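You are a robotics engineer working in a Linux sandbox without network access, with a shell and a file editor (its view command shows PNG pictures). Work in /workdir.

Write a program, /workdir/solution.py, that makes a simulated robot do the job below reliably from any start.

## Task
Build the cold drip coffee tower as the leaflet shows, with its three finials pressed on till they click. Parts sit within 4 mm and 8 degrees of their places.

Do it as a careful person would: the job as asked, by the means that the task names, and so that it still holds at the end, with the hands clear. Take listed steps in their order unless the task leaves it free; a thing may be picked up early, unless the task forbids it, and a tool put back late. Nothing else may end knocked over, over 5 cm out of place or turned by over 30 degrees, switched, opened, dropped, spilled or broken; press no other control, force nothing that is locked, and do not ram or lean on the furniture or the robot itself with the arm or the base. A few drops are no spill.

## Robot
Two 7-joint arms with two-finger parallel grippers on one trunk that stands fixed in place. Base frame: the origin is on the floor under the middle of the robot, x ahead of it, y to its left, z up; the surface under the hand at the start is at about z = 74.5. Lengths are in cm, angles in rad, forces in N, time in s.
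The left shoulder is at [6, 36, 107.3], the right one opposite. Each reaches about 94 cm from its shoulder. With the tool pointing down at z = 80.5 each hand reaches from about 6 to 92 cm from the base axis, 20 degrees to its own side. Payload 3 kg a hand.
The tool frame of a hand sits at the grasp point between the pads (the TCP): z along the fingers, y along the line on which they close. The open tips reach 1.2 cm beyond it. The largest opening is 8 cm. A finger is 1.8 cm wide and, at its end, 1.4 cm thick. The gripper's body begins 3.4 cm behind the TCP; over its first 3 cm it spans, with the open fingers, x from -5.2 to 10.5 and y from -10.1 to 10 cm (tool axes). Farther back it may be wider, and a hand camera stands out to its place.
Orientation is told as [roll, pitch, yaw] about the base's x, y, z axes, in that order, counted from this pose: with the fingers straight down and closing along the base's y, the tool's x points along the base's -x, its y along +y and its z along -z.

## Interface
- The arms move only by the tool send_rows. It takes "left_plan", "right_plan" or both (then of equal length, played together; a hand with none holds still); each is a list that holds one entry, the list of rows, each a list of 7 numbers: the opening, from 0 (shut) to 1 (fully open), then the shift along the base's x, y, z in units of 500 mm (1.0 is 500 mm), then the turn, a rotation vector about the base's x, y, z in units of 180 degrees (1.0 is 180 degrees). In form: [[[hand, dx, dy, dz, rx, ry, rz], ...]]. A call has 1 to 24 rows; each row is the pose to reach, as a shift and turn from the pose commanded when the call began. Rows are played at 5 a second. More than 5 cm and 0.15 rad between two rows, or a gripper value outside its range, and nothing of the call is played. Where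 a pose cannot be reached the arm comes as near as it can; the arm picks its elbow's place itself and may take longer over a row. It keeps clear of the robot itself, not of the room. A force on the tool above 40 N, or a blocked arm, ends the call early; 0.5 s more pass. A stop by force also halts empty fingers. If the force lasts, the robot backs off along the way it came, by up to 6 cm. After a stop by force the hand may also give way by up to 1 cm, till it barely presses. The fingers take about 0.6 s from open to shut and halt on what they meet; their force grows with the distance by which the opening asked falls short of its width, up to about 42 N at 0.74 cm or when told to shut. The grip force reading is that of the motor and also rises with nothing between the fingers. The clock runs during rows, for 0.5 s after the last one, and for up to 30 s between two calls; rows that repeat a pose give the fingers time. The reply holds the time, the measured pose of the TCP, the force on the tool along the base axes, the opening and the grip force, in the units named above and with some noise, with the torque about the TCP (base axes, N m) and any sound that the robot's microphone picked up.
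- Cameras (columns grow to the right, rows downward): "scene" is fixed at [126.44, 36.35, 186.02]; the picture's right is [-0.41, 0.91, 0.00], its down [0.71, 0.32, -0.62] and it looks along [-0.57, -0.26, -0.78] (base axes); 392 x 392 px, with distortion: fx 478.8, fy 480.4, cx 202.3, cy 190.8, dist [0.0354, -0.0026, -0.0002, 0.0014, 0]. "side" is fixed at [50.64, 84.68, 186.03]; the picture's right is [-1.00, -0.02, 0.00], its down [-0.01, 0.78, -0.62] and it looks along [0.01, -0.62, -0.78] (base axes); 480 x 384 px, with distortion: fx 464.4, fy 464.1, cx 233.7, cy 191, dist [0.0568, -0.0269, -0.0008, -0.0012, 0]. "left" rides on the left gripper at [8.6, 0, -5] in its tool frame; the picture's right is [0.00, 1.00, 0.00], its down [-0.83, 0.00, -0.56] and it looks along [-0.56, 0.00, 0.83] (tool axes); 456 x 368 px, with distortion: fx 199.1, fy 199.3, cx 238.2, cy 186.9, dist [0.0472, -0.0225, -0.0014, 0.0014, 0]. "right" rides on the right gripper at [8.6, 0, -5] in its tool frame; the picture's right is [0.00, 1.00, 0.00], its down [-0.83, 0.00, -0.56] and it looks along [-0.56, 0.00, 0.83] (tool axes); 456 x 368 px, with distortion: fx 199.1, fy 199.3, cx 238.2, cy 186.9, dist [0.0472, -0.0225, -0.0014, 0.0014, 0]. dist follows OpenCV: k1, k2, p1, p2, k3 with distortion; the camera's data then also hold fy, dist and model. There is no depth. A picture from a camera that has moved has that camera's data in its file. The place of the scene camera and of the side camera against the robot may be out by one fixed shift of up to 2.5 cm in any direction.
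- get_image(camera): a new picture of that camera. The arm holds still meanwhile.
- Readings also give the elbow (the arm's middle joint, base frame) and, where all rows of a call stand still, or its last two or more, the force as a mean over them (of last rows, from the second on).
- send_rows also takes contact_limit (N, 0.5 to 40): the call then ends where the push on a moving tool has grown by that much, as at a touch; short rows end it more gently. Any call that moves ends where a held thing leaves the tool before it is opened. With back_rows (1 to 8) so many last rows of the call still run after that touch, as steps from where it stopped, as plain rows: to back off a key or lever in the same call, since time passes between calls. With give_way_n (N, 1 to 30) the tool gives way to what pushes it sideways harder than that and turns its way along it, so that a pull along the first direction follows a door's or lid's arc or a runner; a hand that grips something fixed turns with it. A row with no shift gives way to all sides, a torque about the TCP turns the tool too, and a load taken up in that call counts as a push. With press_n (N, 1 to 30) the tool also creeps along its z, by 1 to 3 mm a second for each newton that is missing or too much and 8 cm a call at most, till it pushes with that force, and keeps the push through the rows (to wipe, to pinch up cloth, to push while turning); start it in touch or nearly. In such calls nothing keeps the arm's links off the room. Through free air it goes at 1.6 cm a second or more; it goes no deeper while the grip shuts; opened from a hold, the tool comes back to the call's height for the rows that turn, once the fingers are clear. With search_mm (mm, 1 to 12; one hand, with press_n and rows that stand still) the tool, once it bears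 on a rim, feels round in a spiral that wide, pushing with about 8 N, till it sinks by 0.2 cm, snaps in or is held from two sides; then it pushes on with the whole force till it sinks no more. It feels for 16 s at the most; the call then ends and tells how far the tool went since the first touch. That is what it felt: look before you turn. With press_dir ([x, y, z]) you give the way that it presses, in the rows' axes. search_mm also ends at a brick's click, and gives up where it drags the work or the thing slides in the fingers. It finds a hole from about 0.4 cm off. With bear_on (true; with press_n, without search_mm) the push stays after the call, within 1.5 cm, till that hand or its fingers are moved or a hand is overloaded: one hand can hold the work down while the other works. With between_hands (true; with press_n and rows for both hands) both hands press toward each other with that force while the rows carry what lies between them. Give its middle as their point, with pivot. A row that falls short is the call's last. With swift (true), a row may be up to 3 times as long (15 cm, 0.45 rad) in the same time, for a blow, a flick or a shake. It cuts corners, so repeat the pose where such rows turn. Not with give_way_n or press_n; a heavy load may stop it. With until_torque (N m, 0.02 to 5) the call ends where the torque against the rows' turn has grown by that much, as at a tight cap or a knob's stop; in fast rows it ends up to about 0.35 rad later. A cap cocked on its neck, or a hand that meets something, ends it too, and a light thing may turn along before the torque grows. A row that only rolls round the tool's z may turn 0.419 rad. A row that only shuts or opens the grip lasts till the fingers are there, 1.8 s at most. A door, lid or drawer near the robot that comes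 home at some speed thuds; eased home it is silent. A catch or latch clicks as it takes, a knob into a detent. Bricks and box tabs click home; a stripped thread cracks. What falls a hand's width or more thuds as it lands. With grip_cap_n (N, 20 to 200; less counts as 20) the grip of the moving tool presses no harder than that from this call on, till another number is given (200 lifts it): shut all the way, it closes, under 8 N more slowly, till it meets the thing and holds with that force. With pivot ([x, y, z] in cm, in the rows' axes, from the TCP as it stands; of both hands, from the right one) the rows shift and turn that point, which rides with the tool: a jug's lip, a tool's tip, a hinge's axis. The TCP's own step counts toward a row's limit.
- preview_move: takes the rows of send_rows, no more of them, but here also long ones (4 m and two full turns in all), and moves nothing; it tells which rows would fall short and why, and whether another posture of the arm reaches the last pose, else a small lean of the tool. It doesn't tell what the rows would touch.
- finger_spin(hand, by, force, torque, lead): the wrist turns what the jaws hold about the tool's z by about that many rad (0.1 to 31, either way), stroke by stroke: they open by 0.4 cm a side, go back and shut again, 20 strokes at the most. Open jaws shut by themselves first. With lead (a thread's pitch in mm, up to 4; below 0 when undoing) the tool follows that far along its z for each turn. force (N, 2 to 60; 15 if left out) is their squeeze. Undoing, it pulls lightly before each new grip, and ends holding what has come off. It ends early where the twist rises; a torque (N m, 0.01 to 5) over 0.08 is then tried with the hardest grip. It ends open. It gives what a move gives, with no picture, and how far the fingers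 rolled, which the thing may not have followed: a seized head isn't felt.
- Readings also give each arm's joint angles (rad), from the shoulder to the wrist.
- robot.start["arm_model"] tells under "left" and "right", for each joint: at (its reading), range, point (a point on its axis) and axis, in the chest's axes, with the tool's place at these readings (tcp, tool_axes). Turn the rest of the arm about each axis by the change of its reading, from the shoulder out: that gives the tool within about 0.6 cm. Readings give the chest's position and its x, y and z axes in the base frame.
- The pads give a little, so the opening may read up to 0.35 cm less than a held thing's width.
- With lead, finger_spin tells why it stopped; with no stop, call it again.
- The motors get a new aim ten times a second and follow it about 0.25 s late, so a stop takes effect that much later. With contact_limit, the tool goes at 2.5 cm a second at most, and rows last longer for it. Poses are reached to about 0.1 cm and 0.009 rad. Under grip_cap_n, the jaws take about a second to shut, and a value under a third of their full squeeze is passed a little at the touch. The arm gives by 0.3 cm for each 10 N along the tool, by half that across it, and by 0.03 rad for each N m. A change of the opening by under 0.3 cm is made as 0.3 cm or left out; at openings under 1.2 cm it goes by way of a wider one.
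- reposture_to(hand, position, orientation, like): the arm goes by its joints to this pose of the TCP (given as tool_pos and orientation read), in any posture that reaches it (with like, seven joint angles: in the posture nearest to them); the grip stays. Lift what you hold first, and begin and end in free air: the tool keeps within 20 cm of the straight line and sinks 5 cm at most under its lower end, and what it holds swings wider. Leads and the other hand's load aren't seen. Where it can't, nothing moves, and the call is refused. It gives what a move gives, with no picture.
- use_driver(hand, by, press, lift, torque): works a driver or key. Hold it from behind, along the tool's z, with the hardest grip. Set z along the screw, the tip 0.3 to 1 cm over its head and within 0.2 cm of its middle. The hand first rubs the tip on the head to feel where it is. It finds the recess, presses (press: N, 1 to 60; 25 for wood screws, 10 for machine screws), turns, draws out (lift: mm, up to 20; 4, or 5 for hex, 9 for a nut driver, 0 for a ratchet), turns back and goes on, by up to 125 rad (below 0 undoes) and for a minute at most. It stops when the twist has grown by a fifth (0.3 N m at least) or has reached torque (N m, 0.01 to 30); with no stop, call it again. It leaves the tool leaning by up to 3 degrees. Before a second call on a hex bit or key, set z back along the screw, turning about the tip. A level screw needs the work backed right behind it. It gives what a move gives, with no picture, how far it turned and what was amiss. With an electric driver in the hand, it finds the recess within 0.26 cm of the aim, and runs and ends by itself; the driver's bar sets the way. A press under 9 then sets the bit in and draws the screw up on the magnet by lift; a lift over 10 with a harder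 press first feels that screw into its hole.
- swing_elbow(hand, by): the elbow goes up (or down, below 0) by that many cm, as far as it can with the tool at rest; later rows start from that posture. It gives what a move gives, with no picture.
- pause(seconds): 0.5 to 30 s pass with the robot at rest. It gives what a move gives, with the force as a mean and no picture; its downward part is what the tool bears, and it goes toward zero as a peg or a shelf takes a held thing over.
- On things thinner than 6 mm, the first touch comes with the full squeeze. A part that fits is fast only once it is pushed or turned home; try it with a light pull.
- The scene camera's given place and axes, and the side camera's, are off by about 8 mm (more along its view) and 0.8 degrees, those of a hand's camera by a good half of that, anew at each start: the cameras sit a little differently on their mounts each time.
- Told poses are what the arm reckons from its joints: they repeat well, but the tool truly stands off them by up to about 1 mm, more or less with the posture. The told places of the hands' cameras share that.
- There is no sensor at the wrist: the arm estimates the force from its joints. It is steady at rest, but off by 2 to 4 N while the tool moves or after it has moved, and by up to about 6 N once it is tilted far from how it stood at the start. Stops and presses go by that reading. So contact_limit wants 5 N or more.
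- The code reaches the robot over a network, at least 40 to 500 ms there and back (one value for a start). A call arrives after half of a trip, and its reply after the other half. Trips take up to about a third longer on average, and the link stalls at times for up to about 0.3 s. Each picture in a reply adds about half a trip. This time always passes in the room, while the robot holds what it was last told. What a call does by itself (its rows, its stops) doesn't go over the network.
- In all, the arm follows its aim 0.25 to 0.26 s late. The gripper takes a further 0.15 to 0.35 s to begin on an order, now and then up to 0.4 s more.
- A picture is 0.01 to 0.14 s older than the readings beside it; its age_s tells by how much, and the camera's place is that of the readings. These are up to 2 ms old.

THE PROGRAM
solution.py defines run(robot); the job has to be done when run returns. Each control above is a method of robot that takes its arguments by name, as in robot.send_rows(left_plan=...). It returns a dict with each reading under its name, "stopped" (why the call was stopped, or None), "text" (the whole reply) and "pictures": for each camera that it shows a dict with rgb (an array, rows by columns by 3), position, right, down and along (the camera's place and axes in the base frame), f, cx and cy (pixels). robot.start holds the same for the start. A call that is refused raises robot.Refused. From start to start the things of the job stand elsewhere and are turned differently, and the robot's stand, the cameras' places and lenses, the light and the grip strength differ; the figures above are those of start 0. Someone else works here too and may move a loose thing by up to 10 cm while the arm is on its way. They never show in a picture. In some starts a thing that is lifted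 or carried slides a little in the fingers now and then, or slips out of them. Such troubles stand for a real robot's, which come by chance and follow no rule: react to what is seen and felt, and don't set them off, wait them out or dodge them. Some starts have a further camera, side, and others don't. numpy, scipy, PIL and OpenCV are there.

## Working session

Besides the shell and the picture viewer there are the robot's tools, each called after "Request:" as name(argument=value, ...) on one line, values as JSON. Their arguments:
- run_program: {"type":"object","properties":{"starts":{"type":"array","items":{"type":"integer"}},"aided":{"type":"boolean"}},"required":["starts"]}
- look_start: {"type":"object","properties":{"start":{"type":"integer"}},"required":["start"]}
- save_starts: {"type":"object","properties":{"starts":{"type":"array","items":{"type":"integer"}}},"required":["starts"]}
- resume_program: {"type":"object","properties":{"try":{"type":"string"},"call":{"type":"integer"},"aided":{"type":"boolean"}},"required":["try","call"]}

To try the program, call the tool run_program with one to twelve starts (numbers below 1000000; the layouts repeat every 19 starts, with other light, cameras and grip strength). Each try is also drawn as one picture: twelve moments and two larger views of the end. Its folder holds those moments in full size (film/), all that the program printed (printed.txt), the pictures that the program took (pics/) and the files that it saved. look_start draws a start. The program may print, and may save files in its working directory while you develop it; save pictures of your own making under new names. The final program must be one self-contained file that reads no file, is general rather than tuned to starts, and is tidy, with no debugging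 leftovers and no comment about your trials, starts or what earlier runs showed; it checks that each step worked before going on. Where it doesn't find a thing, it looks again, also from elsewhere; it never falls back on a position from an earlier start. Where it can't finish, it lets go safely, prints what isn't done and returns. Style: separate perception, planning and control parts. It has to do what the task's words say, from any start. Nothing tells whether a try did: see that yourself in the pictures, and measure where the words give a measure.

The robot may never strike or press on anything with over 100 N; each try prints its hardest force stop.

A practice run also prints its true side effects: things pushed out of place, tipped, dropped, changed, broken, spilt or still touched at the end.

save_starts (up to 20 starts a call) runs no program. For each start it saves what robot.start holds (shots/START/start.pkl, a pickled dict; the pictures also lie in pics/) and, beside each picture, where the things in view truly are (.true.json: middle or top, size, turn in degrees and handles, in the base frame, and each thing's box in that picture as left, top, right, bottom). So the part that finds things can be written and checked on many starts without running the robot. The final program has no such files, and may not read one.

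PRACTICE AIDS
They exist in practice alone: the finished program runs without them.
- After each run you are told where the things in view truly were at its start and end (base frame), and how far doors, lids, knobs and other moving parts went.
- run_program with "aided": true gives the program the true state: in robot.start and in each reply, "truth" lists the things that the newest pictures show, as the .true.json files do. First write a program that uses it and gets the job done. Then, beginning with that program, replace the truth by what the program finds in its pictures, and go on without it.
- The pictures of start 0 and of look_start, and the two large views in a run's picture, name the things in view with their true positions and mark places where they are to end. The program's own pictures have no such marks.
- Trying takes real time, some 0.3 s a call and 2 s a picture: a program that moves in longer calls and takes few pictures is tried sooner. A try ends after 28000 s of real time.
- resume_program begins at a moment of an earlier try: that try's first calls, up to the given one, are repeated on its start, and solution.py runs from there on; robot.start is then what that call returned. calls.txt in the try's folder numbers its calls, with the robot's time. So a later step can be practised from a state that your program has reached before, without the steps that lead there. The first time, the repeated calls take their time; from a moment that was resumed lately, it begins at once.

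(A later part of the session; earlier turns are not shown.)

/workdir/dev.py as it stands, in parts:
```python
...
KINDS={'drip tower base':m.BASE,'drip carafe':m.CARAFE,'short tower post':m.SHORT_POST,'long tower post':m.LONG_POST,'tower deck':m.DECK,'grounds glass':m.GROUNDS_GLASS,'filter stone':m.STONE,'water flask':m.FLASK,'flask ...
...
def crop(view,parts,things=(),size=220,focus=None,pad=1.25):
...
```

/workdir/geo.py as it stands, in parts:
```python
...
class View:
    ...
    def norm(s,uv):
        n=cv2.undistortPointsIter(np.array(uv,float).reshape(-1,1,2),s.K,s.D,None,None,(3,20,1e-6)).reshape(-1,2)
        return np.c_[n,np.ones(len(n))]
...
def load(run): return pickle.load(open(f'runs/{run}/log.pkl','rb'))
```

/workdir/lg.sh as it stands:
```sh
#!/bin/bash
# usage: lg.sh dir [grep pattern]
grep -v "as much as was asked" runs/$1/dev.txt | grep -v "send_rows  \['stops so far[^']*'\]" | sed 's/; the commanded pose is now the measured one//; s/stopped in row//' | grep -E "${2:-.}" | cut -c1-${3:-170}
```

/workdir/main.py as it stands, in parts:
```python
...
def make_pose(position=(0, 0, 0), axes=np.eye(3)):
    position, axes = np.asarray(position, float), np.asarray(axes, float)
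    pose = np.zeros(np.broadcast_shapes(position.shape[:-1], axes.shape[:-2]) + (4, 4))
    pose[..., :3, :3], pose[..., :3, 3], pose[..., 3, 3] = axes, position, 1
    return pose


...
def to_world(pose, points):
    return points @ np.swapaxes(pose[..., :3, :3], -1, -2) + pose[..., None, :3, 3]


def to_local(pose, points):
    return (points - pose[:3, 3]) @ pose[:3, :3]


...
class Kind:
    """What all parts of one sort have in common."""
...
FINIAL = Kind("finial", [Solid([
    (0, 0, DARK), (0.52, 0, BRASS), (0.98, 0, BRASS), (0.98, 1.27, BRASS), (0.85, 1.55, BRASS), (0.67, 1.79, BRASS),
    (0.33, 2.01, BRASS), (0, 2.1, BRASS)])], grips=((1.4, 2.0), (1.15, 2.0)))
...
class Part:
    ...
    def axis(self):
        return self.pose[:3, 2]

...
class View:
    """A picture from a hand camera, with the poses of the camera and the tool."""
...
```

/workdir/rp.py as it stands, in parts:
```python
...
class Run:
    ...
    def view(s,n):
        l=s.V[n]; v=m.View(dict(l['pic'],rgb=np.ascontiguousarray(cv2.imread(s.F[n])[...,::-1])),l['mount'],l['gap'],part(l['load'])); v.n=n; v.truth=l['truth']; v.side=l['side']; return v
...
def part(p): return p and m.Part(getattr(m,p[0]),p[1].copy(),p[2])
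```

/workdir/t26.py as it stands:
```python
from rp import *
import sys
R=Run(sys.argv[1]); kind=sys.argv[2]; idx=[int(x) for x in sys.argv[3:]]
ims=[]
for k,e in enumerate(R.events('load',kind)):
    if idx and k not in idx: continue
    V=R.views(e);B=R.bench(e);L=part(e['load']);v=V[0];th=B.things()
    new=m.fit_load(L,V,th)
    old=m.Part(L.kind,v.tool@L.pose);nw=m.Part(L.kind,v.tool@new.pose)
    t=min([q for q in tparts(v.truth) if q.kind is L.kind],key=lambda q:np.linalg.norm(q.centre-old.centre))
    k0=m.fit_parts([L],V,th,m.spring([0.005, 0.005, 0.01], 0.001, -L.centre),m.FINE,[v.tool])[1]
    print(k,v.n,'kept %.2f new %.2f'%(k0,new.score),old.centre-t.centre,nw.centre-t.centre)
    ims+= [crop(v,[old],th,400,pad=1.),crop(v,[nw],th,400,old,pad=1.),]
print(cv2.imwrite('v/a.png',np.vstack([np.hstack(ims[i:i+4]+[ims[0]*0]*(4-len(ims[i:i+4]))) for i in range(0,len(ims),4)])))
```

View /workdir/v/a.png

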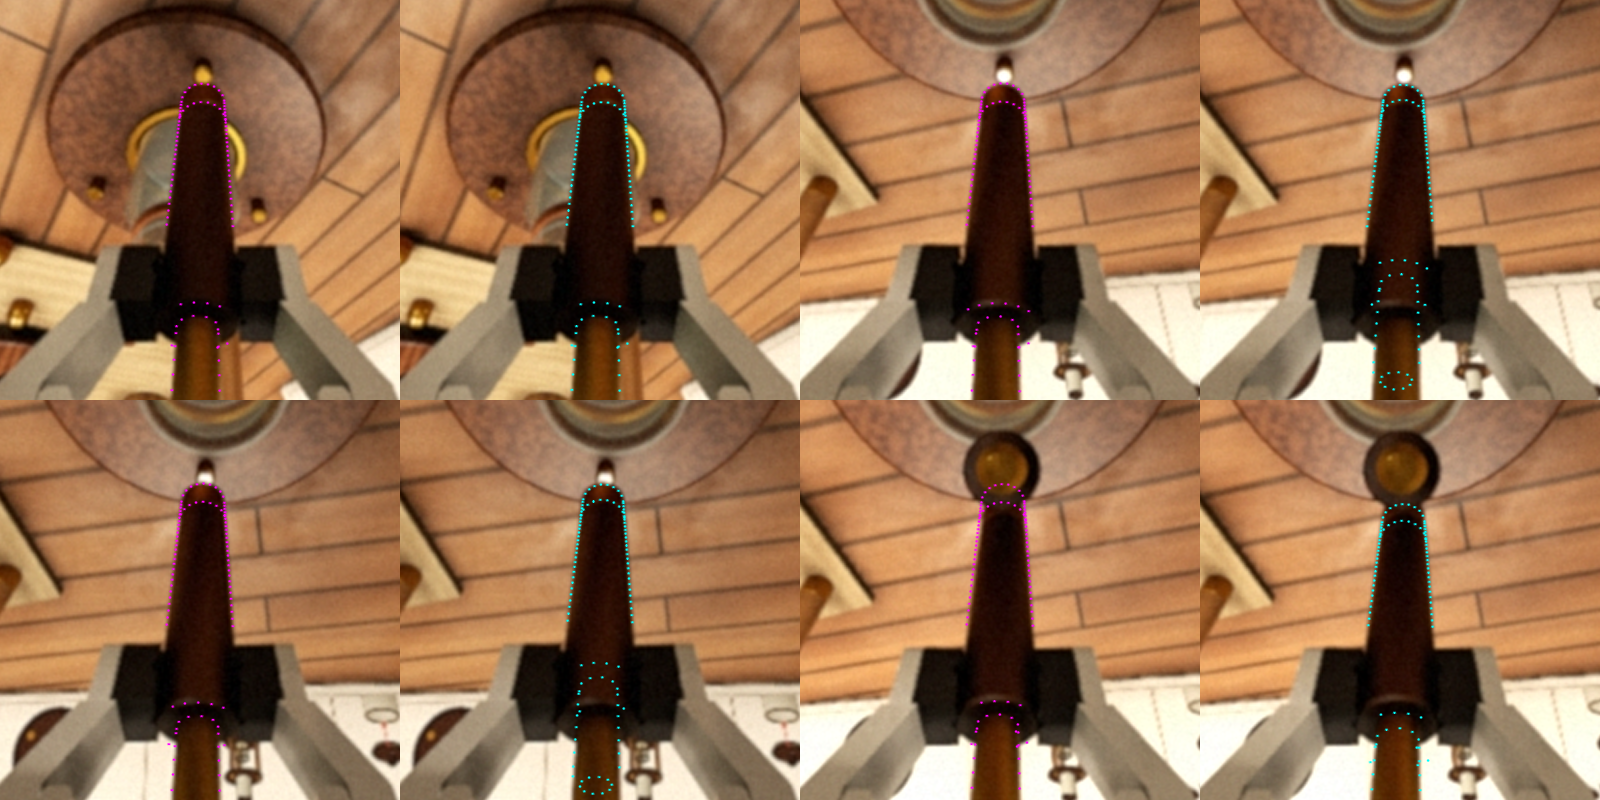

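```bash
cd /workdir && ./lg.sh 012_start3 . 210 | grep -nE "PICK|MISHAP|SEATED|load|left|over|search|GONE|send_rows|PUTBY" | sed -n 1,400p | awk -F: '$1>60' | grep -vE "load \[ *-?0\.0?[0-9]* +-?0\.0?[0-9]* +-?0\.(0[0-9]*)? *\]" | sed -n 1,75p | cut -c1-200
```

```text
62:339s c243 p73   over [57.1  -7.12 85.16] err[-0.   -0.02 -0.04] t0.0/0 s0.67 lean 0
63:342s c244 p73   left 0.10
64:351s c250 p75 SEATED short post [57.02 -6.98 82.99] err[-0.08  0.22 -0.01] t0.0/0 s0.49 cpu 65
65:362s c254 p75 REPOSTURE left
68:372s c264 p78 PICK deck right c3.2 seat lean 0 slant 0
75:391s c280 p83   over [58.84 -1.28 90.43] err[-0.16  0.02 -0.07] t0.0/1 s0.51 dyaw-1.6 lean 1
76:395s c281 p83   left 0.04
77:401s c287 p85 SEATED deck [58.86 -1.3  87.51] err[-0.04 -0.1  -0.09] t0.0/0 s0.53 dyaw-0.4 cpu 68
80:420s c302 p89 PICK grounds glass left c3.4 seat lean 2 slant 45
84:441s c317 p93   load [-0.07  0.   -0.16] [ 0.04 -0.92 -0.04] s0.53
88:444s c320 p94   over [58.97 -1.09 93.24] err[0.17 0.31 0.14] t0.0/1 s0.51 lean 44
89:448s c321 p94   left 0.13
90:455s c327 p96 SEATED grounds glass [59.01 -1.25 89.93] err[0.11 0.05 0.13] t0.0/0 s0.63 cpu 72
93:469s c340 p100 PICK filter stone left c3.0 seat lean 0 slant 0
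100:488s c356 p105   over [58.99 -1.15 98.63] err[-0.01  0.25  0.03] t0.0/1 s0.69 lean 0
101:496s c358 p105   left 0.08
102:503s c364 p107 SEATED filter stone [59.   -1.12 91.97] err[ 0.1   0.18 -0.03] t0.0/0 s0.76 cpu 76
105:524s c376 p110 PICK long post right c1.9 seat lean 0 slant 0
112:544s c392 p115   over [57.04 -7.26 96.98] err[ 0.04 -0.06 -0.02] t0.0/0 s0.48 lean 0
113:547s c393 p115   left 0.12
114:556s c399 p117 SEATED long post [57.17 -7.18 94.87] err[ 0.07 -0.08 -0.03] t0.0/0 s0.53 cpu 83
117:570s c409 p120 PICK long post right c1.9 seat lean 0 slant 0
125:592s c426 p125   over [64.96 -0.03 97.02] err[ 0.06 -0.23  0.02] t0.0/0 s0.56 lean 0
126:595s c427 p125   left 0.04
127:603s c433 p127 SEATED long post [64.93  0.14 94.9 ] err[-0.07 -0.06 -0.1 ] t0.0/0 s0.57 cpu 88
130:614s c442 p130 PICK long post right c2.0 seat lean 0 slant 0
133:631s c455 p134   load [-0.04  0.    2.29] [ 0.04 -0.19  0.  ] s0.50
137:634s c458 p135   over [54.62  3.23 97.02] err[-0.08 -0.07  0.12] t0.0/1 s0.55 lean 0
138:637s c459 p135   left 0.05
139:648s c466 p137 SEATED long post [54.73  3.37 94.85] err[ 0.03 -0.03 -0.05] t0.1/0 s0.57 cpu 93
143:670s c480 p140 PICK deck left c3.1 seat lean 0 slant 0
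146:678s c486 p141     send_rows  7 (left hand): the held thing left the tool; the commanded pose is now the  [] [53.06, 26.46, 97.76] [-1.3, 0.2, -0.3] 0.51
147:678s c486 p141 MISHAP the deck slipped out of the left hand
148:692s c500 p145 search_near deck ['[58.84 -1.3  87.5 ] err[-0.06 -0.1  -0.1 ] t0.1/0 s0.53 dyaw-1.2', '[51.42 25.86 76.7 ] err[0.02 0.26 0.  ] t5.7/6 s0.75 dyaw-0.1']
151:701s c510 p148 PICK deck left c3.8 seat lean 6 slant 0
153:707s c514 p149     send_rows  4 (left hand): the held thing left the tool; the commanded pose is now the  [] [53.5, 29.93, 81.11] [-2.1, 1.9, 0.9] 0.48
154:707s c514 p149 MISHAP the deck slipped out of the left hand
155:723s c530 p153 search_near deck ['[58.84 -1.3  87.5 ] err[-0.06 -0.1  -0.1 ] t0.1/0 s0.53 dyaw-1.2', '[51.56 26.09 76.67] err[ 0.06  0.19 -0.03] t5.8/6 s0.77 dyaw-0.3']
158:737s c542 p156 PICK deck left c3.7 seat lean 6 slant 0
165:757s c558 p161   over [ 59.05  -0.94 103.09] err[0.15 0.16 0.09] t0.0/0 s0.78 dyaw0.8 lean 0
166:760s c559 p161   left -0.03
167:766s c565 p163 SEATED deck [ 59.01  -0.97 100.63] err[0.11 0.23 0.03] t0.1/0 s0.76 dyaw-0.3 cpu 101
168:774s c568 p163 REPOSTURE left
172:789s c580 p167 PICK finial right c14.5 rest lean 8 slant 107
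177:804s c591 p170   over [ 58.95 -51.96  76.65] err[-0.15 -0.06 -0.05] t90.4/88 s0.56 lean 17
178:806s c592 p170   left 0.03
179:809s c594 p170 PUTBY finial [ 59.   -51.91  75.46] [ 0.    1.   -0.01]
183:821s c606 p174 PICK finial right c7.4 seat lean 15 slant 75
188:839s c622 p179   load [ 0.01 -0.    2.96] [ 0.    0.42 -0.  ] s0.75
190:841s c623 p179   over [ 57.15  -7.27 103.52] err[ 0.15 -0.17 -0.08] t0.0/1 s0.75 lean 75
191:843s c624 p179   left -0.52
192:851s c634 p182   load [0.3  0.   1.83] [-0.02  4.43  0.  ] s0.23
196:855s c637 p183   over [ 57.1   -7.28 103.63] err[-1.4   4.42 -1.17] t0.0/6 s0.13 lean 79
197:857s c638 p183   left -0.63
198:865s c648 p186   load [ 0.12 -0.01  1.25] [ 0.03  1.23 -0.  ] s0.20
200:867s c650 p187   load [ 0.39 -0.    1.29] [0.01 3.2  0.  ] s0.25
202:868s c651 p187   over [ 57.07  -7.27 103.6 ] err[-1.73  5.63 -1.4 ] t0.0/7 s0.25 lean 84
203:871s c652 p187   left -0.54
204:873s c653 p187 MISHAP the finial does not go in
206:885s c660 p189   load [ 0.74 -0.    2.2 ] [ 0.    5.12 -0.  ] s0.17
207:886s c661 p189   over [ 58.97 -52.06  76.65] err[-1.63  0.04 -7.45] t90.0/80 s0.17 lean 2
208:889s c662 p189   left -0.62
209:890s c663 p189     send_rows  ['heard: thud'] [61.05, -52.37, 85.27] [0.6, 2.8, 2.1] 3.96
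210:892s c664 p189     send_rows  ['heard: thud, thud'] [61.1, -52.45, 88.48] [1.1, 2.6, 2.9] 3.96
211:892s c664 p189 PUTBY finial [ 59.03 -52.03  74.82] [ 1. -0.  0.]
213:900s c673 p192 MISHAP the finial is not where it was
214:913s c687 p196 search_near finial ['[ 47.97 -23.26  76.55] err[-0.13 -0.06  0.05] t0.0/0 s0.71', '[ 52.13 -19.22  76.49] err[ 4.03  3.98 -0.01] t0.0/0 s0.63']
216:992s c748 p214 search_table {'finial': 2}
221:1017s c764 p218 PICK finial right c3.5 seat lean 0 slant 0
226:1035s c780 p223   load [-0.21  0.01  0.17] [-0.02 -5.8  -0.  ] s0.69
228:1036s c781 p223   over [ 57.02  -7.24 103.68] err[ 8.92 15.96 27.18] t0.0/0 s0.69 lean 6
229:1039s c782 p223   left -0.08
230:1044s c788 p225 SEATED finial [ 57.    -7.24 102.16] err[ 8.9  15.96 25.66] t0.1/0 s0.61 cpu 131
231:1052s c793 p226   left 0.07
232:1054s c794 p226     send_rows  ['heard: snap'] [57.29, -7.09, 104.31] [0.8, -0.6, 29.6] 0.0
```

```bash
cd /workdir && ./lg.sh 012_start5 . 260 | grep -A60 -m1 "PICK finial" | cut -c1-260 | head -5; echo ...; ./lg.sh 012_start5 . 260 | grep -B45 -A8 -m1 "did not click"
```

```text
169s c106 p31 PICK finial right c15.5 rest lean 15 slant 75
172s c108 p32   confirm [57.02 -3.57 75.53] err[0.02 0.03 0.03] t90.0/88 s0.71
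176s c111 p32   gap 1.84 q [ 0.24  0.73  0.42  1.74 -0.52  1.   -0.29]
183s c115 p33   load [ 0. -0.  0.] [ 0.   -0.01 -0.  ] s0.45
185s c117 p34   load [ 0.   -0.    0.01] [ 0.   -0.01 -0.  ] s0.49
...
864s c634 p180   confirm [42.56 -7.73 76.67] err[-0.24 -0.03  0.17] t0.0/0 s0.71
864s c634 p180 inspect finial 4 [42.56 -7.73 76.67] err[-0.24 -0.03  0.17] t0.0/0 s0.74 moved 0.0
864s c634 p180 PICK finial left c3.7 seat lean 0 slant 0
867s c636 p181   confirm [42.56 -7.73 76.68] err[-0.24 -0.03  0.18] t0.0/0 s0.71
871s c639 p181   gap 1.8 q [ 0.52  0.49  0.34  2.14 -0.31  0.55 -0.23]
879s c648 p184   load [-0.17 -0.    0.05] [ 0.01 -4.69 -0.  ] s0.84
879s c648 p184   tower True 0.65 ['[44.46 11.41 95.05] err[-0.24 -0.09  0.05] t0.0/0 s0.67']
881s c650 p185   load [0. 0. 0.] [-0.  0. -0.] s0.74
881s c650 p185   tower True 0.66 ['[44.45 11.42 95.05] err[-0.25 -0.08  0.05] t0.0/0 s0.67']
882s c651 p185   over [ 44.36  11.41 103.72] err[-0.34 -0.09  0.02] t0.0/5 s0.74 lean 5
885s c652 p185   left -0.01
890s c658 p187 SEATED finial [ 44.46  11.44 102.28] err[-0.14 -0.06  0.08] t0.0/0 s0.76 cpu 132
897s c663 p188   left 0.02
899s c664 p188     send_rows  ['heard: snap'] [44.8, 11.29, 104.34] [0.2, 1.8, 30.5] 0.0
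915s c676 p191 inspect finial 3 [ 76.27 -20.04  75.42] err[ 23.87 -23.94 -26.68] t90.0/0 s0.73 moved 0.4
924s c680 p192   confirm [ 76.25 -20.06  75.44] err[ 23.85 -23.96 -26.66] t90.0/0 s0.73
924s c680 p192 inspect finial 4 [ 76.25 -20.06  75.44] err[ 23.85 -23.96 -26.66] t90.0/0 s0.65 moved 0.0
924s c680 p192 PICK finial right c10.5 seat lean 15 slant 75
927s c682 p193   confirm [ 76.24 -20.08  75.47] err[ 23.84 -23.98 -26.63] t90.0/0 s0.73
932s c685 p193   gap 1.84 q [-0.34  0.89  0.62  1.7  -0.97  0.58 -2.31]
933s c686 p193   elbow [-0.34  0.89  0.62  1.7  -0.97  0.58 -2.31] [-0.07  0.79  0.31  1.74 -0.6   0.44 -2.51] [-0.02  0.03 -0.01]
939s c690 p194   elbow [ 0.06  1.1   0.89  0.85  0.48  1.89 -1.78] [ 0.18  1.01  0.56  0.82  0.74  1.96 -1.87] [-0.07  0.05  0.05]
942s c696 p196   load [-0.04  0.    0.02] [-0.01 -2.08  0.01] s0.59
942s c696 p196   tower True 0.50 ['[55.13 14.31 94.94] err[-0.07  0.01  0.04] t0.0/0 s0.50']
944s c698 p197   load [-0.02  0.    0.44] [-0.   -1.26  0.  ] s0.57
944s c698 p197   tower True 0.49 ['[55.13 14.3  94.94] err[-0.07  0.    0.04] t0.0/0 s0.50']
945s c699 p197   over [ 55.06  14.23 103.61] err[ 2.66 10.33  1.51] t0.0/0 s0.57 lean 72
947s c700 p197   left 0.71
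951s c701 p197     send_rows  5 (right hand): it sank and bears again, or is held from two sides; the com ['the right tool went since the first touch: [0.22, -0.12, -0.65]'] [56.16, 13.67, 102.94] [2.4, -2.1, 2.5] 1.84
952s c702 p197   over [ 55.28  14.15 102.59] err[ 2.88 10.25  0.49] t1.0/0 s0.57 lean 73
954s c703 p197   left 0.05
956s c705 p197     send_rows  ['right hand out of reach, approached as far as the arm can: row 4 (row 4: the arm is stretched; short by 0.6 cm and 0.0 rad)'] [58.3, 12.37, 103.74] [2.1, -1.6, -1.0] 4.02
956s c706 p198 NOWAY right [ 58.38  12.32 103.7 ] [ 48.24   9.49 108.73] [ 0.  0. -1.] [ 0.3   1.27  0.6   0.5   0.61  1.97 -1.85]
956s c706 p198 NOWAY right [ 58.38  12.32 103.7 ] [ 61.25   8.24 107.22] [ 0.  0. -1.] [ 0.3   1.27  0.6   0.5   0.61  1.97 -1.85]
956s c706 p198 NOWAY right [ 58.38  12.32 103.7 ] [ 55.18   7.84 111.42] [-0.83  0.48 -0.3 ] [ 0.3   1.27  0.6   0.5   0.61  1.97 -1.85]
956s c706 p198 NOWAY right [ 58.38  12.32 103.7 ] [ 52.09  18.61 108.73] [ 0.  0. -1.] [ 0.3   1.27  0.6   0.5   0.61  1.97 -1.85]
956s c706 p198 NOWAY right [ 58.38  12.32 103.7 ] [ 58.2    6.77 109.11] [ 0.  0. -1.] [ 0.3   1.27  0.6   0.5   0.61  1.97 -1.85]
956s c706 p198 NOWAY right [ 58.38  12.32 103.7 ] [ 56.38  16.83 107.68] [ 0.  0. -1.] [ 0.3   1.27  0.6   0.5   0.61  1.97 -1.85]
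956s c706 p198 SEATED finial [ 55.33  14.12 102.21] err[ 2.93 10.22  0.11] t0.0/0 s0.45 cpu 141
959s c707 p198 NOWAY right [ 58.39  12.32 103.65] [ 55.33  14.12 106.96] [ 0.  0. -1.] [ 0.31  1.3   0.6   0.46  0.61  1.99 -1.84]
959s c707 p198 NOWAY right [ 58.39  12.32 103.65] [ 55.33  14.12 106.96] [ 0.  0. -1.] [ 0.31  1.3   0.6   0.46  0.61  1.99 -1.84]
959s c707 p198 NOWAY right [ 58.39  12.32 103.65] [ 55.33  14.12 106.96] [ 0.  0. -1.] [ 0.31  1.3   0.6   0.46  0.61  1.99 -1.84]
959s c707 p198 NOWAY right [ 58.39  12.32 103.65] [ 55.33  14.12 106.96] [ 0.  0. -1.] [ 0.31  1.3   0.6   0.46  0.61  1.99 -1.84]
976s c714 p199   left 0.25
986s c720 p199     send_rows  3 (left hand): the force on the tool passed its limit at 41 N (the readings [] [55.87, 13.93, 104.6] [0.0, 2.4, 4.4] 0.0
988s c721 p199 MISHAP a finial did not click
993s c725 p200   left 0.27
1003s c731 p200     send_rows  3 (left hand): the force on the tool passed its limit at 40 N (the readings [] [55.98, 14.01, 104.6] [1.8, 2.0, 5.7] 0.0
1004s c732 p200 MISHAP a finial did not click
1016s c738 p201   left 0.24
1024s c743 p201     send_rows  3 (left hand): the force on the tool passed its limit at 40 N (the readings [] [55.98, 14.0, 104.6] [1.9, 2.8, 5.7] 0.0
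1026s c744 p201 MISHAP a finial did not click
1037s c750 p202   left 0.26
1048s c756 p202     send_rows  5 (left hand): the force on the tool passed its limit at 42 N (the readings [] [55.96, 13.96, 104.6] [2.4, 1.1, 4.3] 0.0
```

```bash
cd /workdir; ./lg.sh 012_start3 . 220 | sed -n 181,197p; export OMP_NUM_THREADS=1; python t26.py 012_start3 FINIAL 2 3 4 5
```

```text
821s c606 p174   confirm [ 58.94 -51.98  75.42] err[-0.16 -0.18 -0.08] t90.0/88 s0.63
821s c606 p174 inspect finial 4 [ 58.94 -51.98  75.42] err[-0.16 -0.18 -0.08] t90.0/88 s0.63 moved 0.0
821s c606 p174 PICK finial right c7.4 seat lean 15 slant 75
824s c608 p175   confirm [ 58.94 -51.97  75.45] err[-0.16 -0.17 -0.05] t90.0/88 s0.63
828s c611 p175   gap 1.86 q [-0.15  0.46 -0.09  2.23 -0.51  0.45 -1.35]
837s c620 p178   load [-0.  0. -0.] [-0.   -0.01  0.  ] s0.46
837s c620 p178   tower True 0.50 ['[57.11 -7.26 94.91] err[ 0.01 -0.16  0.01] t0.1/0 s0.53']
839s c622 p179   load [ 0.01 -0.    2.96] [ 0.    0.42 -0.  ] s0.75
839s c622 p179   tower True 0.47 ['[57.11 -7.25 94.9 ] err[ 0.01 -0.15  0.  ] t0.1/0 s0.53']
841s c623 p179   over [ 57.15  -7.27 103.52] err[ 0.15 -0.17 -0.08] t0.0/1 s0.75 lean 75
843s c624 p179   left -0.52
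851s c634 p182   load [0.3  0.   1.83] [-0.02  4.43  0.  ] s0.23
851s c634 p182   tower True 0.48 ['[57.12 -7.3  94.91] err[ 0.02 -0.2   0.01] t0.1/0 s0.53']
853s c636 p183   load [ 0. -0.  0.] [ 0.  0. -0.] s0.13
853s c636 p183   tower True 0.48 ['[57.13 -7.28 94.89] err[ 0.03 -0.18 -0.01] t0.1/0 s0.53']
855s c637 p183   over [ 57.1   -7.28 103.63] err[-1.4   4.42 -1.17] t0.0/6 s0.13 lean 79
857s c638 p183   left -0.63
2 168 kept 0.58 new 0.58 [-0.05 -0.08 -0.05] [-0.06 -0.08 -0.05]
3 169 kept 0.56 new 0.56 [-0.06 -0.13 -0.07] [-0.06 -0.13 -0.07]
4 177 kept 0.46 new 0.46 [-0.01 -0.19  0.02] [-0.01 -0.19  0.02]
5 178 kept 0.45 new 0.75 [ 0.08 -0.13  0.05] [-0.76  2.61 -0.74]
True
```

View /workdir/v/a.png

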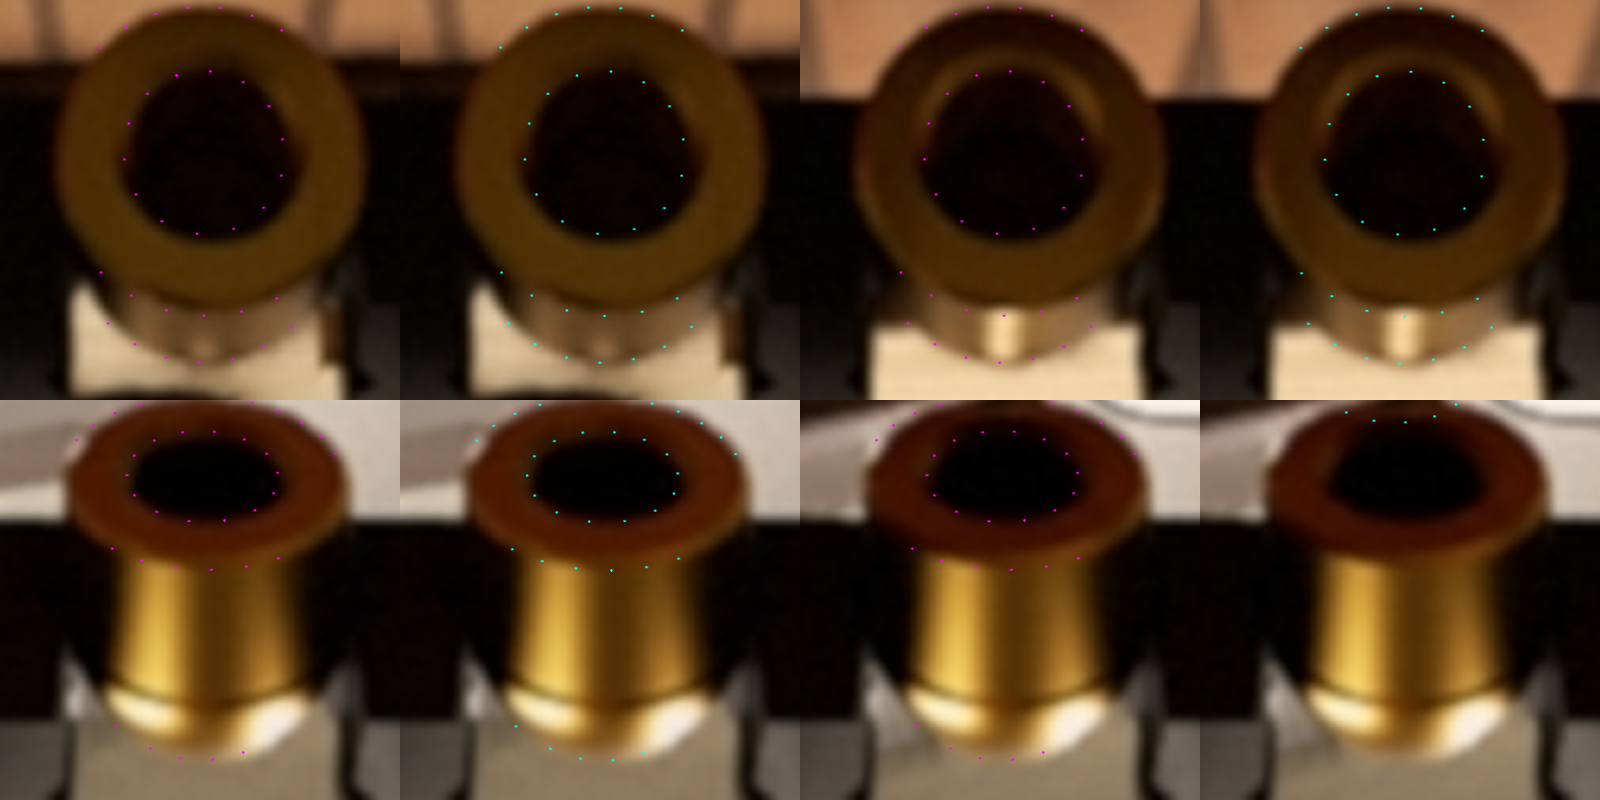

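```bash
cd /workdir && cat > t27.py <<'EOF'
from rp import *
import sys
for d in sorted(os.listdir('runs')):
    if not os.path.exists(f'runs/{d}/log.pkl') or d<'010': continue
    L=pickle.load(open(f'runs/{d}/log.pkl','rb')); V=[l for l in L if isinstance(l,dict) and l.get('ev')=='view']
    prev=None; npick=0
    for l in V:
        if not l['load']: prev=None; continue
        v=m.View(dict(l['pic'],rgb=np.zeros((368,456,3),'u1')),l['mount']); ld=part(l['load']); w=m.Part(ld.kind,v.tool@ld.pose)
        T=[t for t in l['truth'] if KINDS.get(t['name']) is ld.kind]
        if not T: continue
        t=min(T,key=lambda t:np.linalg.norm(t['centre']-(w.centre if prev is None else m.to_world(v.tool,prev[0][None])[0])))
        c=m.to_local(v.tool,np.array(t['centre']))
        if np.linalg.norm(c-ld.centre)>9: continue
        tl=t['tilt']-np.degrees(np.arccos(np.clip(w.axis[2],-1,1)))
        if prev is None: prev=(ld.centre,0,l['gap']); npick+=1
        if np.linalg.norm(c-prev[0])>.42 or abs(tl-prev[1])>4.5:
            print(d[:3]+d[9:],l['n'],ld.kind.name,'d',c-prev[0],'dtilt %.0f'%(tl-prev[1]),'down',m.to_local(m.make_pose(axes=v.tool[:3,:3]),-m.UP),'axis',ld.axis,'gap',prev[2],l['gap'])
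        prev=(c,tl,l['gap'])
    print(d,'picks',npick)
EOF
OMP_NUM_THREADS=1 python t27.py | cut -c1-170
```

```text
01012 180 finial d [-4.01  2.71  3.73] dtilt 0 down [-0.26 -0.    0.97] axis [ 0.26 -0.   -0.97] gap 1.82 1.82
01012 181 finial d [  2.71 -10.32  -0.93] dtilt 0 down [-0.26 -0.    0.97] axis [ 0.26 -0.   -0.97] gap 1.82 1.82
010_start12 picks 17
010_start4 picks 15
0113 41 carafe d [-0.01  0.04 -0.46] dtilt 1 down [-0.01  0.    1.  ] axis [ 0.01  0.   -1.  ] gap 5.93 5.93
0113 133 long post d [-0.05  0.12  1.26] dtilt 0 down [-0.01 -0.    1.  ] axis [ 0.  0. -1.] gap 1.84 1.84
011_start3 picks 11
011_start5 picks 0
011_start8 picks 12
011_start9 picks 14
0121 108 short post d [-0.67 -0.03 -0.11] dtilt 7 down [-0.08  0.    1.  ] axis [ 0.08 -0.   -1.  ] gap 1.87 1.87
0121 109 short post d [-0.66  0.07 -0.22] dtilt 11 down [-0.09 -0.    1.  ] axis [ 0.08 -0.   -1.  ] gap 1.87 1.87
012_start1 picks 6
01214 72 short post d [-0.03 -0.06  2.  ] dtilt 0 down [ 0. -0.  1.] axis [ 0. -0. -1.] gap 0.96 0.96
012_start14 picks 17
01216 145 finial d [ 0.01 -0.05 -0.05] dtilt 5 down [-0.08  0.01  1.  ] axis [ 0.08 -0.   -1.  ] gap 1.86 1.86
01216 166 finial d [-2.59 -6.33  4.4 ] dtilt 0 down [-0. -0.  1.] axis [ 0. -0. -1.] gap 1.84 1.84
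01216 167 finial d [ 5.96  2.12 -0.03] dtilt 0 down [-0. -0.  1.] axis [ 0. -0. -1.] gap 1.84 1.84
012_start16 picks 16
0123 39 carafe d [-0.06 -0.01 -0.54] dtilt 2 down [-0.01  0.    1.  ] axis [ 0.01 -0.   -1.  ] gap 5.93 5.93
0123 131 long post d [-0.14  0.1   2.28] dtilt 0 down [ 0. -0.  1.] axis [-0. -0. -1.] gap 0.9 0.9
0123 187 finial d [-0.07  0.18 -0.26] dtilt -18 down [-0.1  -0.04  0.99] axis [-0.99  0.   -0.1 ] gap 1.84 1.84
0123 234 finial d [-0.06 -0.03  0.  ] dtilt 5 down [-0.09 -0.    1.  ] axis [ 0.09 -0.   -1.  ] gap 1.86 1.86
012_start3 picks 15
0125 184 finial d [-0.1   0.01  0.02] dtilt 5 down [-0.08 -0.    1.  ] axis [ 0.08  0.   -1.  ] gap 1.8 1.8
0125 194 finial d [6.26 4.28 1.34] dtilt 0 down [ 0.97 -0.01  0.26] axis [-0.97 -0.   -0.26] gap 1.84 1.84
012_start5 picks 16
0126 172 finial d [ 0.04  0.01 -0.01] dtilt 7 down [-0.12  0.    0.99] axis [ 0.13 -0.   -0.99] gap 1.81 1.81
012_start6 picks 16
012_start8 picks 15
012_start9 picks 7
```

```bash
cd /workdir && cat > t28.py <<'EOF'
from rp import *
import sys
R=Run(sys.argv[1]); c=np.array(eval(sys.argv[2])); r=float(sys.argv[3]); ims=[]
for n in eval(sys.argv[4]):
    v=R.view(n); k=m.Kind('x',m.FINIAL.solids); k.reach=r; p=m.Part(k,m.make_pose(c-k.middle))
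    im=crop(v,[],size=300,focus=p,pad=1.); cv2.putText(im,str(n),(3,15),0,.5,(0,255,0)); ims.append(im)
print(cv2.imwrite('v/a.png',np.vstack([np.hstack(ims[i:i+5]+[ims[0]*0]*(5-len(ims[i:i+5]))) for i in range(0,len(ims),5)])))
EOF
OMP_NUM_THREADS=1 python t28.py 012_start5 "[55.1,14.2,102.3]" 2.6 "range(193,203)"
```

```text
True
```

View /workdir/v/a.png

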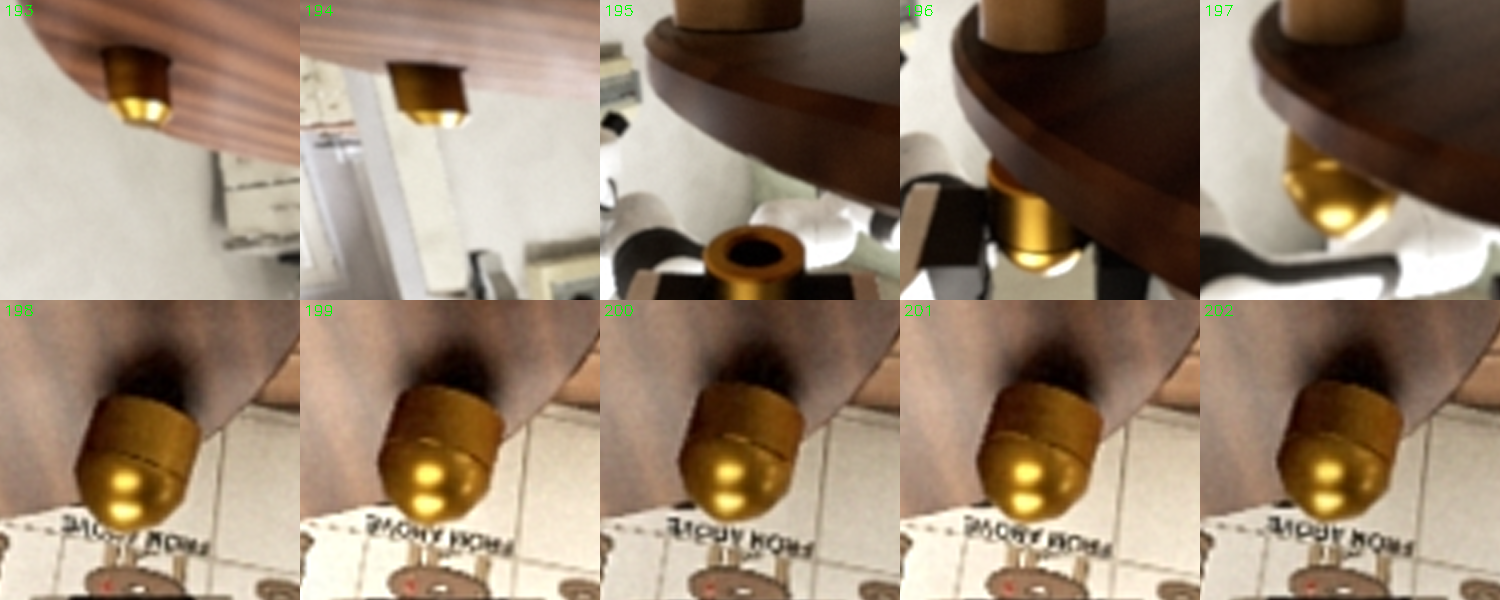

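```bash
cd /workdir && ./lg.sh 012_start9 . 230 | grep -B14 -A14 -m1 "MISHAP"; echo; ./lg.sh 012_start8 "inspect finial|MISHAP|PICK fin|PUTBY|NOWAY|GONE|search|RETR|REPOS" 170 | head -70
```

```text
531s c305 p89   load [-0.    0.01 -0.01] [0.01 0.01 0.01] s0.79
531s c305 p89   tower True 0.58 ['[39.19  1.   87.6 ] err[-0.01  0.1   0.  ] t0.0/0 s0.65 dyaw0.7']
534s c307 p90   load [ 0.    0.   -0.01] [0.   0.   0.01] s0.82
534s c307 p90   tower True 0.58 ['[39.2   0.98 87.65] err[-0.    0.08  0.05] t0.0/0 s0.65 dyaw0.4']
536s c308 p90   over [39.21  1.03 93.23] err[-0.09  0.13  0.13] t0.0/0 s0.82 lean 60
540s c309 p90   left -0.08
552s c315 p92 SEATED grounds glass [39.22  1.01 89.89] err[-0.08  0.01  0.09] t0.0/0 s0.63 cpu 62
568s c321 p93   elbow [ 0.39  0.49  0.84  2.25 -0.62  0.65 -0.86] [ 0.7   0.38  0.54  2.27 -0.35  0.57 -1.04] [0.04 0.   0.05]
574s c327 p95 inspect filter stone 3 [27.8  21.66 78.71] err[-0.1   0.06  0.11] t20.7/21 s0.64 moved 0.1
577s c329 p95     preview_move  ['right hand would fall short: row 3, 4, 5, 6 (row 3: the arm would meet the other arm; short by 0.6 cm and 0.07 rad; no clear posture reaches the last pose from here; it does with the tool turned b
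577s c330 p95     preview_move  ['right hand would fall short: row 3, 4, 5, 6, 7 (row 3: the arm would meet the other arm; short by 0.9 cm and 0.052 rad; no clear posture reaches the last pose from here; it does with the tool turn
577s c331 p95     preview_move  ['right hand would fall short: row 4, 5, 6, 7 (row 4: the arm would meet the other arm; short by 0.8 cm and 0.052 rad; no clear posture reaches the last pose from here; it does with the tool turned 
577s c332 p95     preview_move  ['right hand would fall short: row 4, 5, 6, 7, 8 (row 4: the arm would meet the other arm; short by 3.5 cm and 0.122 rad; no clear posture reaches the last pose from here; it does with the tool turn
577s c332 p95 NOWAY right [22.16 21.07 85.66] [25.14 21.79 85.78] [ 0.35 -0.02 -0.94] [ 0.78  0.52  0.53  2.04 -0.4   0.68 -0.98]
577s c332 p95 MISHAP the right arm finds no way to the filter stone
590s c341 p98 inspect filter stone 3 [27.82 21.68 78.72] err[-0.08  0.08  0.12] t20.7/21 s0.65 moved 0.0
590s c342 p98     preview_move  ['right hand would fall short: row 3, 4, 5, 6 (row 3: the arm would meet the other arm; short by 0.5 cm and 0.052 rad; no clear posture reaches the last pose from here; it does with the tool turned 
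590s c343 p98     preview_move  ['right hand would fall short: row 3, 4, 5, 6, 7 (row 3: the arm would meet the other arm; short by 0.7 cm and 0.052 rad; no clear posture reaches the last pose from here; it does with the tool turn
590s c344 p98     preview_move  ['right hand would fall short: row 4, 5, 6, 7 (row 4: the arm would meet the other arm; short by 0.7 cm and 0.052 rad; no clear posture reaches the last pose from here; it does with the tool turned 
590s c345 p98     preview_move  ['right hand would fall short: row 4, 5, 6, 7, 8 (row 4: the arm would meet the other arm; short by 3.2 cm and 0.122 rad; no clear posture reaches the last pose from here; it does with the tool turn
590s c345 p98 NOWAY right [22.17 20.92 85.77] [25.16 21.81 85.78] [ 0.35 -0.02 -0.94] [ 0.76  0.52  0.55  2.05 -0.41  0.69 -1.  ]
590s c345 p98 MISHAP the right arm finds no way to the filter stone
620s c358 p101 inspect filter stone 3 [27.9  21.57 78.7 ] err[-0.   -0.03  0.1 ] t20.6/21 s0.66 moved 0.1
620s c359 p101     preview_move  ['right hand would fall short: row 16, 17, 18, 19, 20, 21 (row 16: the arm would meet the other arm; short by 0.2 cm and 0.052 rad; no clear posture reaches the last pose from here; it does with th
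620s c360 p101     preview_move  ['right hand would fall short: row 17, 18, 19, 20, 21 (row 17: the arm would meet the other arm; short by 0.5 cm and 0.105 rad; no clear posture reaches the last pose from here; it does with the to
620s c361 p101     preview_move  ['right hand would fall short: row 18, 19, 20, 21, 22 (row 18: the arm would meet the other arm; short by 0.5 cm and 0.087 rad; no clear posture reaches the last pose from here; it does with the to
620s c362 p101     preview_move  ['right hand would fall short: row 18, 19, 20, 21, 22 (row 18: the arm would meet the other arm; short by 0.6 cm and 0.157 rad; no clear posture reaches the last pose from here; it does with the to
620s c362 p101 NOWAY right [26.08 14.29 86.85] [25.24 21.69 85.76] [ 0.35 -0.02 -0.94] [ 0.95  0.31  0.23  2.25 -0.13  0.59 -3.13]
620s c362 p101 MISHAP the right arm finds no way to the filter stone

119s c79 p24 inspect finial 3 [ 29.23 -10.73  76.58] err[0.03 0.07 0.08] t0.0/0 s0.75 moved 0.1
129s c88 p27 inspect finial 3 [36.11 -6.43 75.55] err[ 6.91  4.37 -0.95] t174.4/0 s0.66 moved 0.8
658s c476 p143 inspect finial 3 [36.05 -6.45 75.57] err[ 6.85  4.35 -0.93] t174.9/0 s0.66 moved 0.1
658s c476 p143 MISHAP no grip was found for the finial
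673s c485 p146 inspect finial 3 [36.   -6.5  76.41] err[ 6.8   4.3  -0.09] t0.0/0 s0.48 moved 0.8
673s c485 p146 MISHAP no grip was found for the finial
692s c496 p149 inspect finial 3 [ 29.16 -10.68  76.58] err[-0.04  0.12  0.08] t0.0/0 s0.82 moved 0.1
698s c500 p150 inspect finial 4 [ 29.16 -10.68  76.58] err[-0.04  0.12  0.08] t0.0/0 s0.81 moved 0.0
698s c500 p150 PICK finial right c5.2 seat lean 0 slant 0
743s c534 p159 NOWAY right [ 42.52  -6.5  108.25] [24.24 -6.5  94.65] [ 0.  0. -1.] [ 0.15 -0.27  0.5   2.3   0.15  1.09  0.56]
751s c540 p161 inspect finial 3 [36.04 -6.43 76.23] err[ 7.94 11.67 -0.27] t0.0/0 s0.42 moved 0.2
751s c540 p161 MISHAP no grip was found for the finial
767s c549 p164 inspect finial 3 [36.05 -6.45 75.65] err[ 7.95 11.65 -0.85] t90.0/0 s0.60 moved 0.6
767s c549 p164 MISHAP no grip was found for the finial
787s c561 p167 inspect finial 3 [ 28.14 -18.12  76.58] err[ 0.04 -0.02  0.08] t0.0/0 s0.83 moved 0.0
792s c565 p168 inspect finial 4 [ 28.14 -18.12  76.57] err[ 0.04 -0.02  0.07] t0.0/0 s0.83 moved 0.0
792s c565 p168 PICK finial left c4.4 seat lean 0 slant 0
848s c606 p179 inspect finial 3 [36.15 -6.41 75.61] err[  1.35  -3.91 -26.49] t173.0/0 s0.64 moved 0.1
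848s c606 p179 MISHAP no grip was found for the finial
860s c615 p182 inspect finial 3 [36.11 -6.45 75.64] err[  1.31  -3.95 -26.46] t173.0/0 s0.65 moved 0.1
860s c615 p182 MISHAP no grip was found for the finial
884s c628 p185 inspect finial 3 [36.1  -6.4  75.58] err[  1.3   -3.9  -26.52] t171.0/0 s0.60 moved 0.1
884s c628 p185 MISHAP no grip was found for the finial
893s c631 p185 NOWAY left [ 32.99  57.06 112.  ] [ 25.06   1.27 101.89] [ 0.  0. -1.] [-0.41 -0.7  -0.21  2.58 -0.14  1.26 -0.53]
917s c643 p188 inspect finial 3 [36.09 -6.68 76.3 ] err[  1.29  -4.18 -25.8 ] t50.8/0 s0.54 moved 0.8
929s c649 p189 inspect finial 4 [36.11 -6.55 76.24] err[  1.31  -4.05 -25.86] t36.9/0 s0.58 moved 0.1
929s c649 p189 PICK finial left c26.5 ball lean 52 slant 16
963s c666 p192 PUTBY finial [38.97 56.04 76.3 ] [-0.01  0.    1.  ]
976s c676 p195 inspect finial 3 [39.09 55.89 75.53] err[  4.99  47.69 -26.57] t178.2/0 s0.68 moved 0.8
982s c679 p196 inspect finial 4 [39.12 55.89 75.52] err[  5.02  47.69 -26.58] t176.6/0 s0.63 moved 0.0
982s c679 p196 PICK finial left c17.6 rest lean 13 slant 164
1004s c693 p199 PUTBY finial [39.09 56.02 75.58] [ 0.45 -0.45 -0.77]
1013s c702 p202 inspect finial 3 [39.13 56.02 75.53] err[  5.03  47.82 -26.57] t151.0/0 s0.63 moved 0.1
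1021s c705 p203 inspect finial 4 [39.12 56.02 75.54] err[  5.02  47.82 -26.56] t151.3/0 s0.64 moved 0.0
1021s c705 p203 PICK finial left c16.5 rest lean 31 slant 120
1042s c719 p206 PUTBY finial [39.05 56.04 75.73] [ 0.71 -0.71 -0.  ]
1050s c728 p209 inspect finial 3 [38.94 55.93 75.54] err[  4.84  47.73 -26.56] t90.0/0 s0.70 moved 0.2
1054s c731 p210 inspect finial 4 [38.94 55.93 75.54] err[  4.84  47.73 -26.56] t90.0/0 s0.68 moved 0.0
1054s c731 p210 PICK finial left c7.3 seat lean 15 slant 75
1110s c768 p218 REPOSTURE left
```

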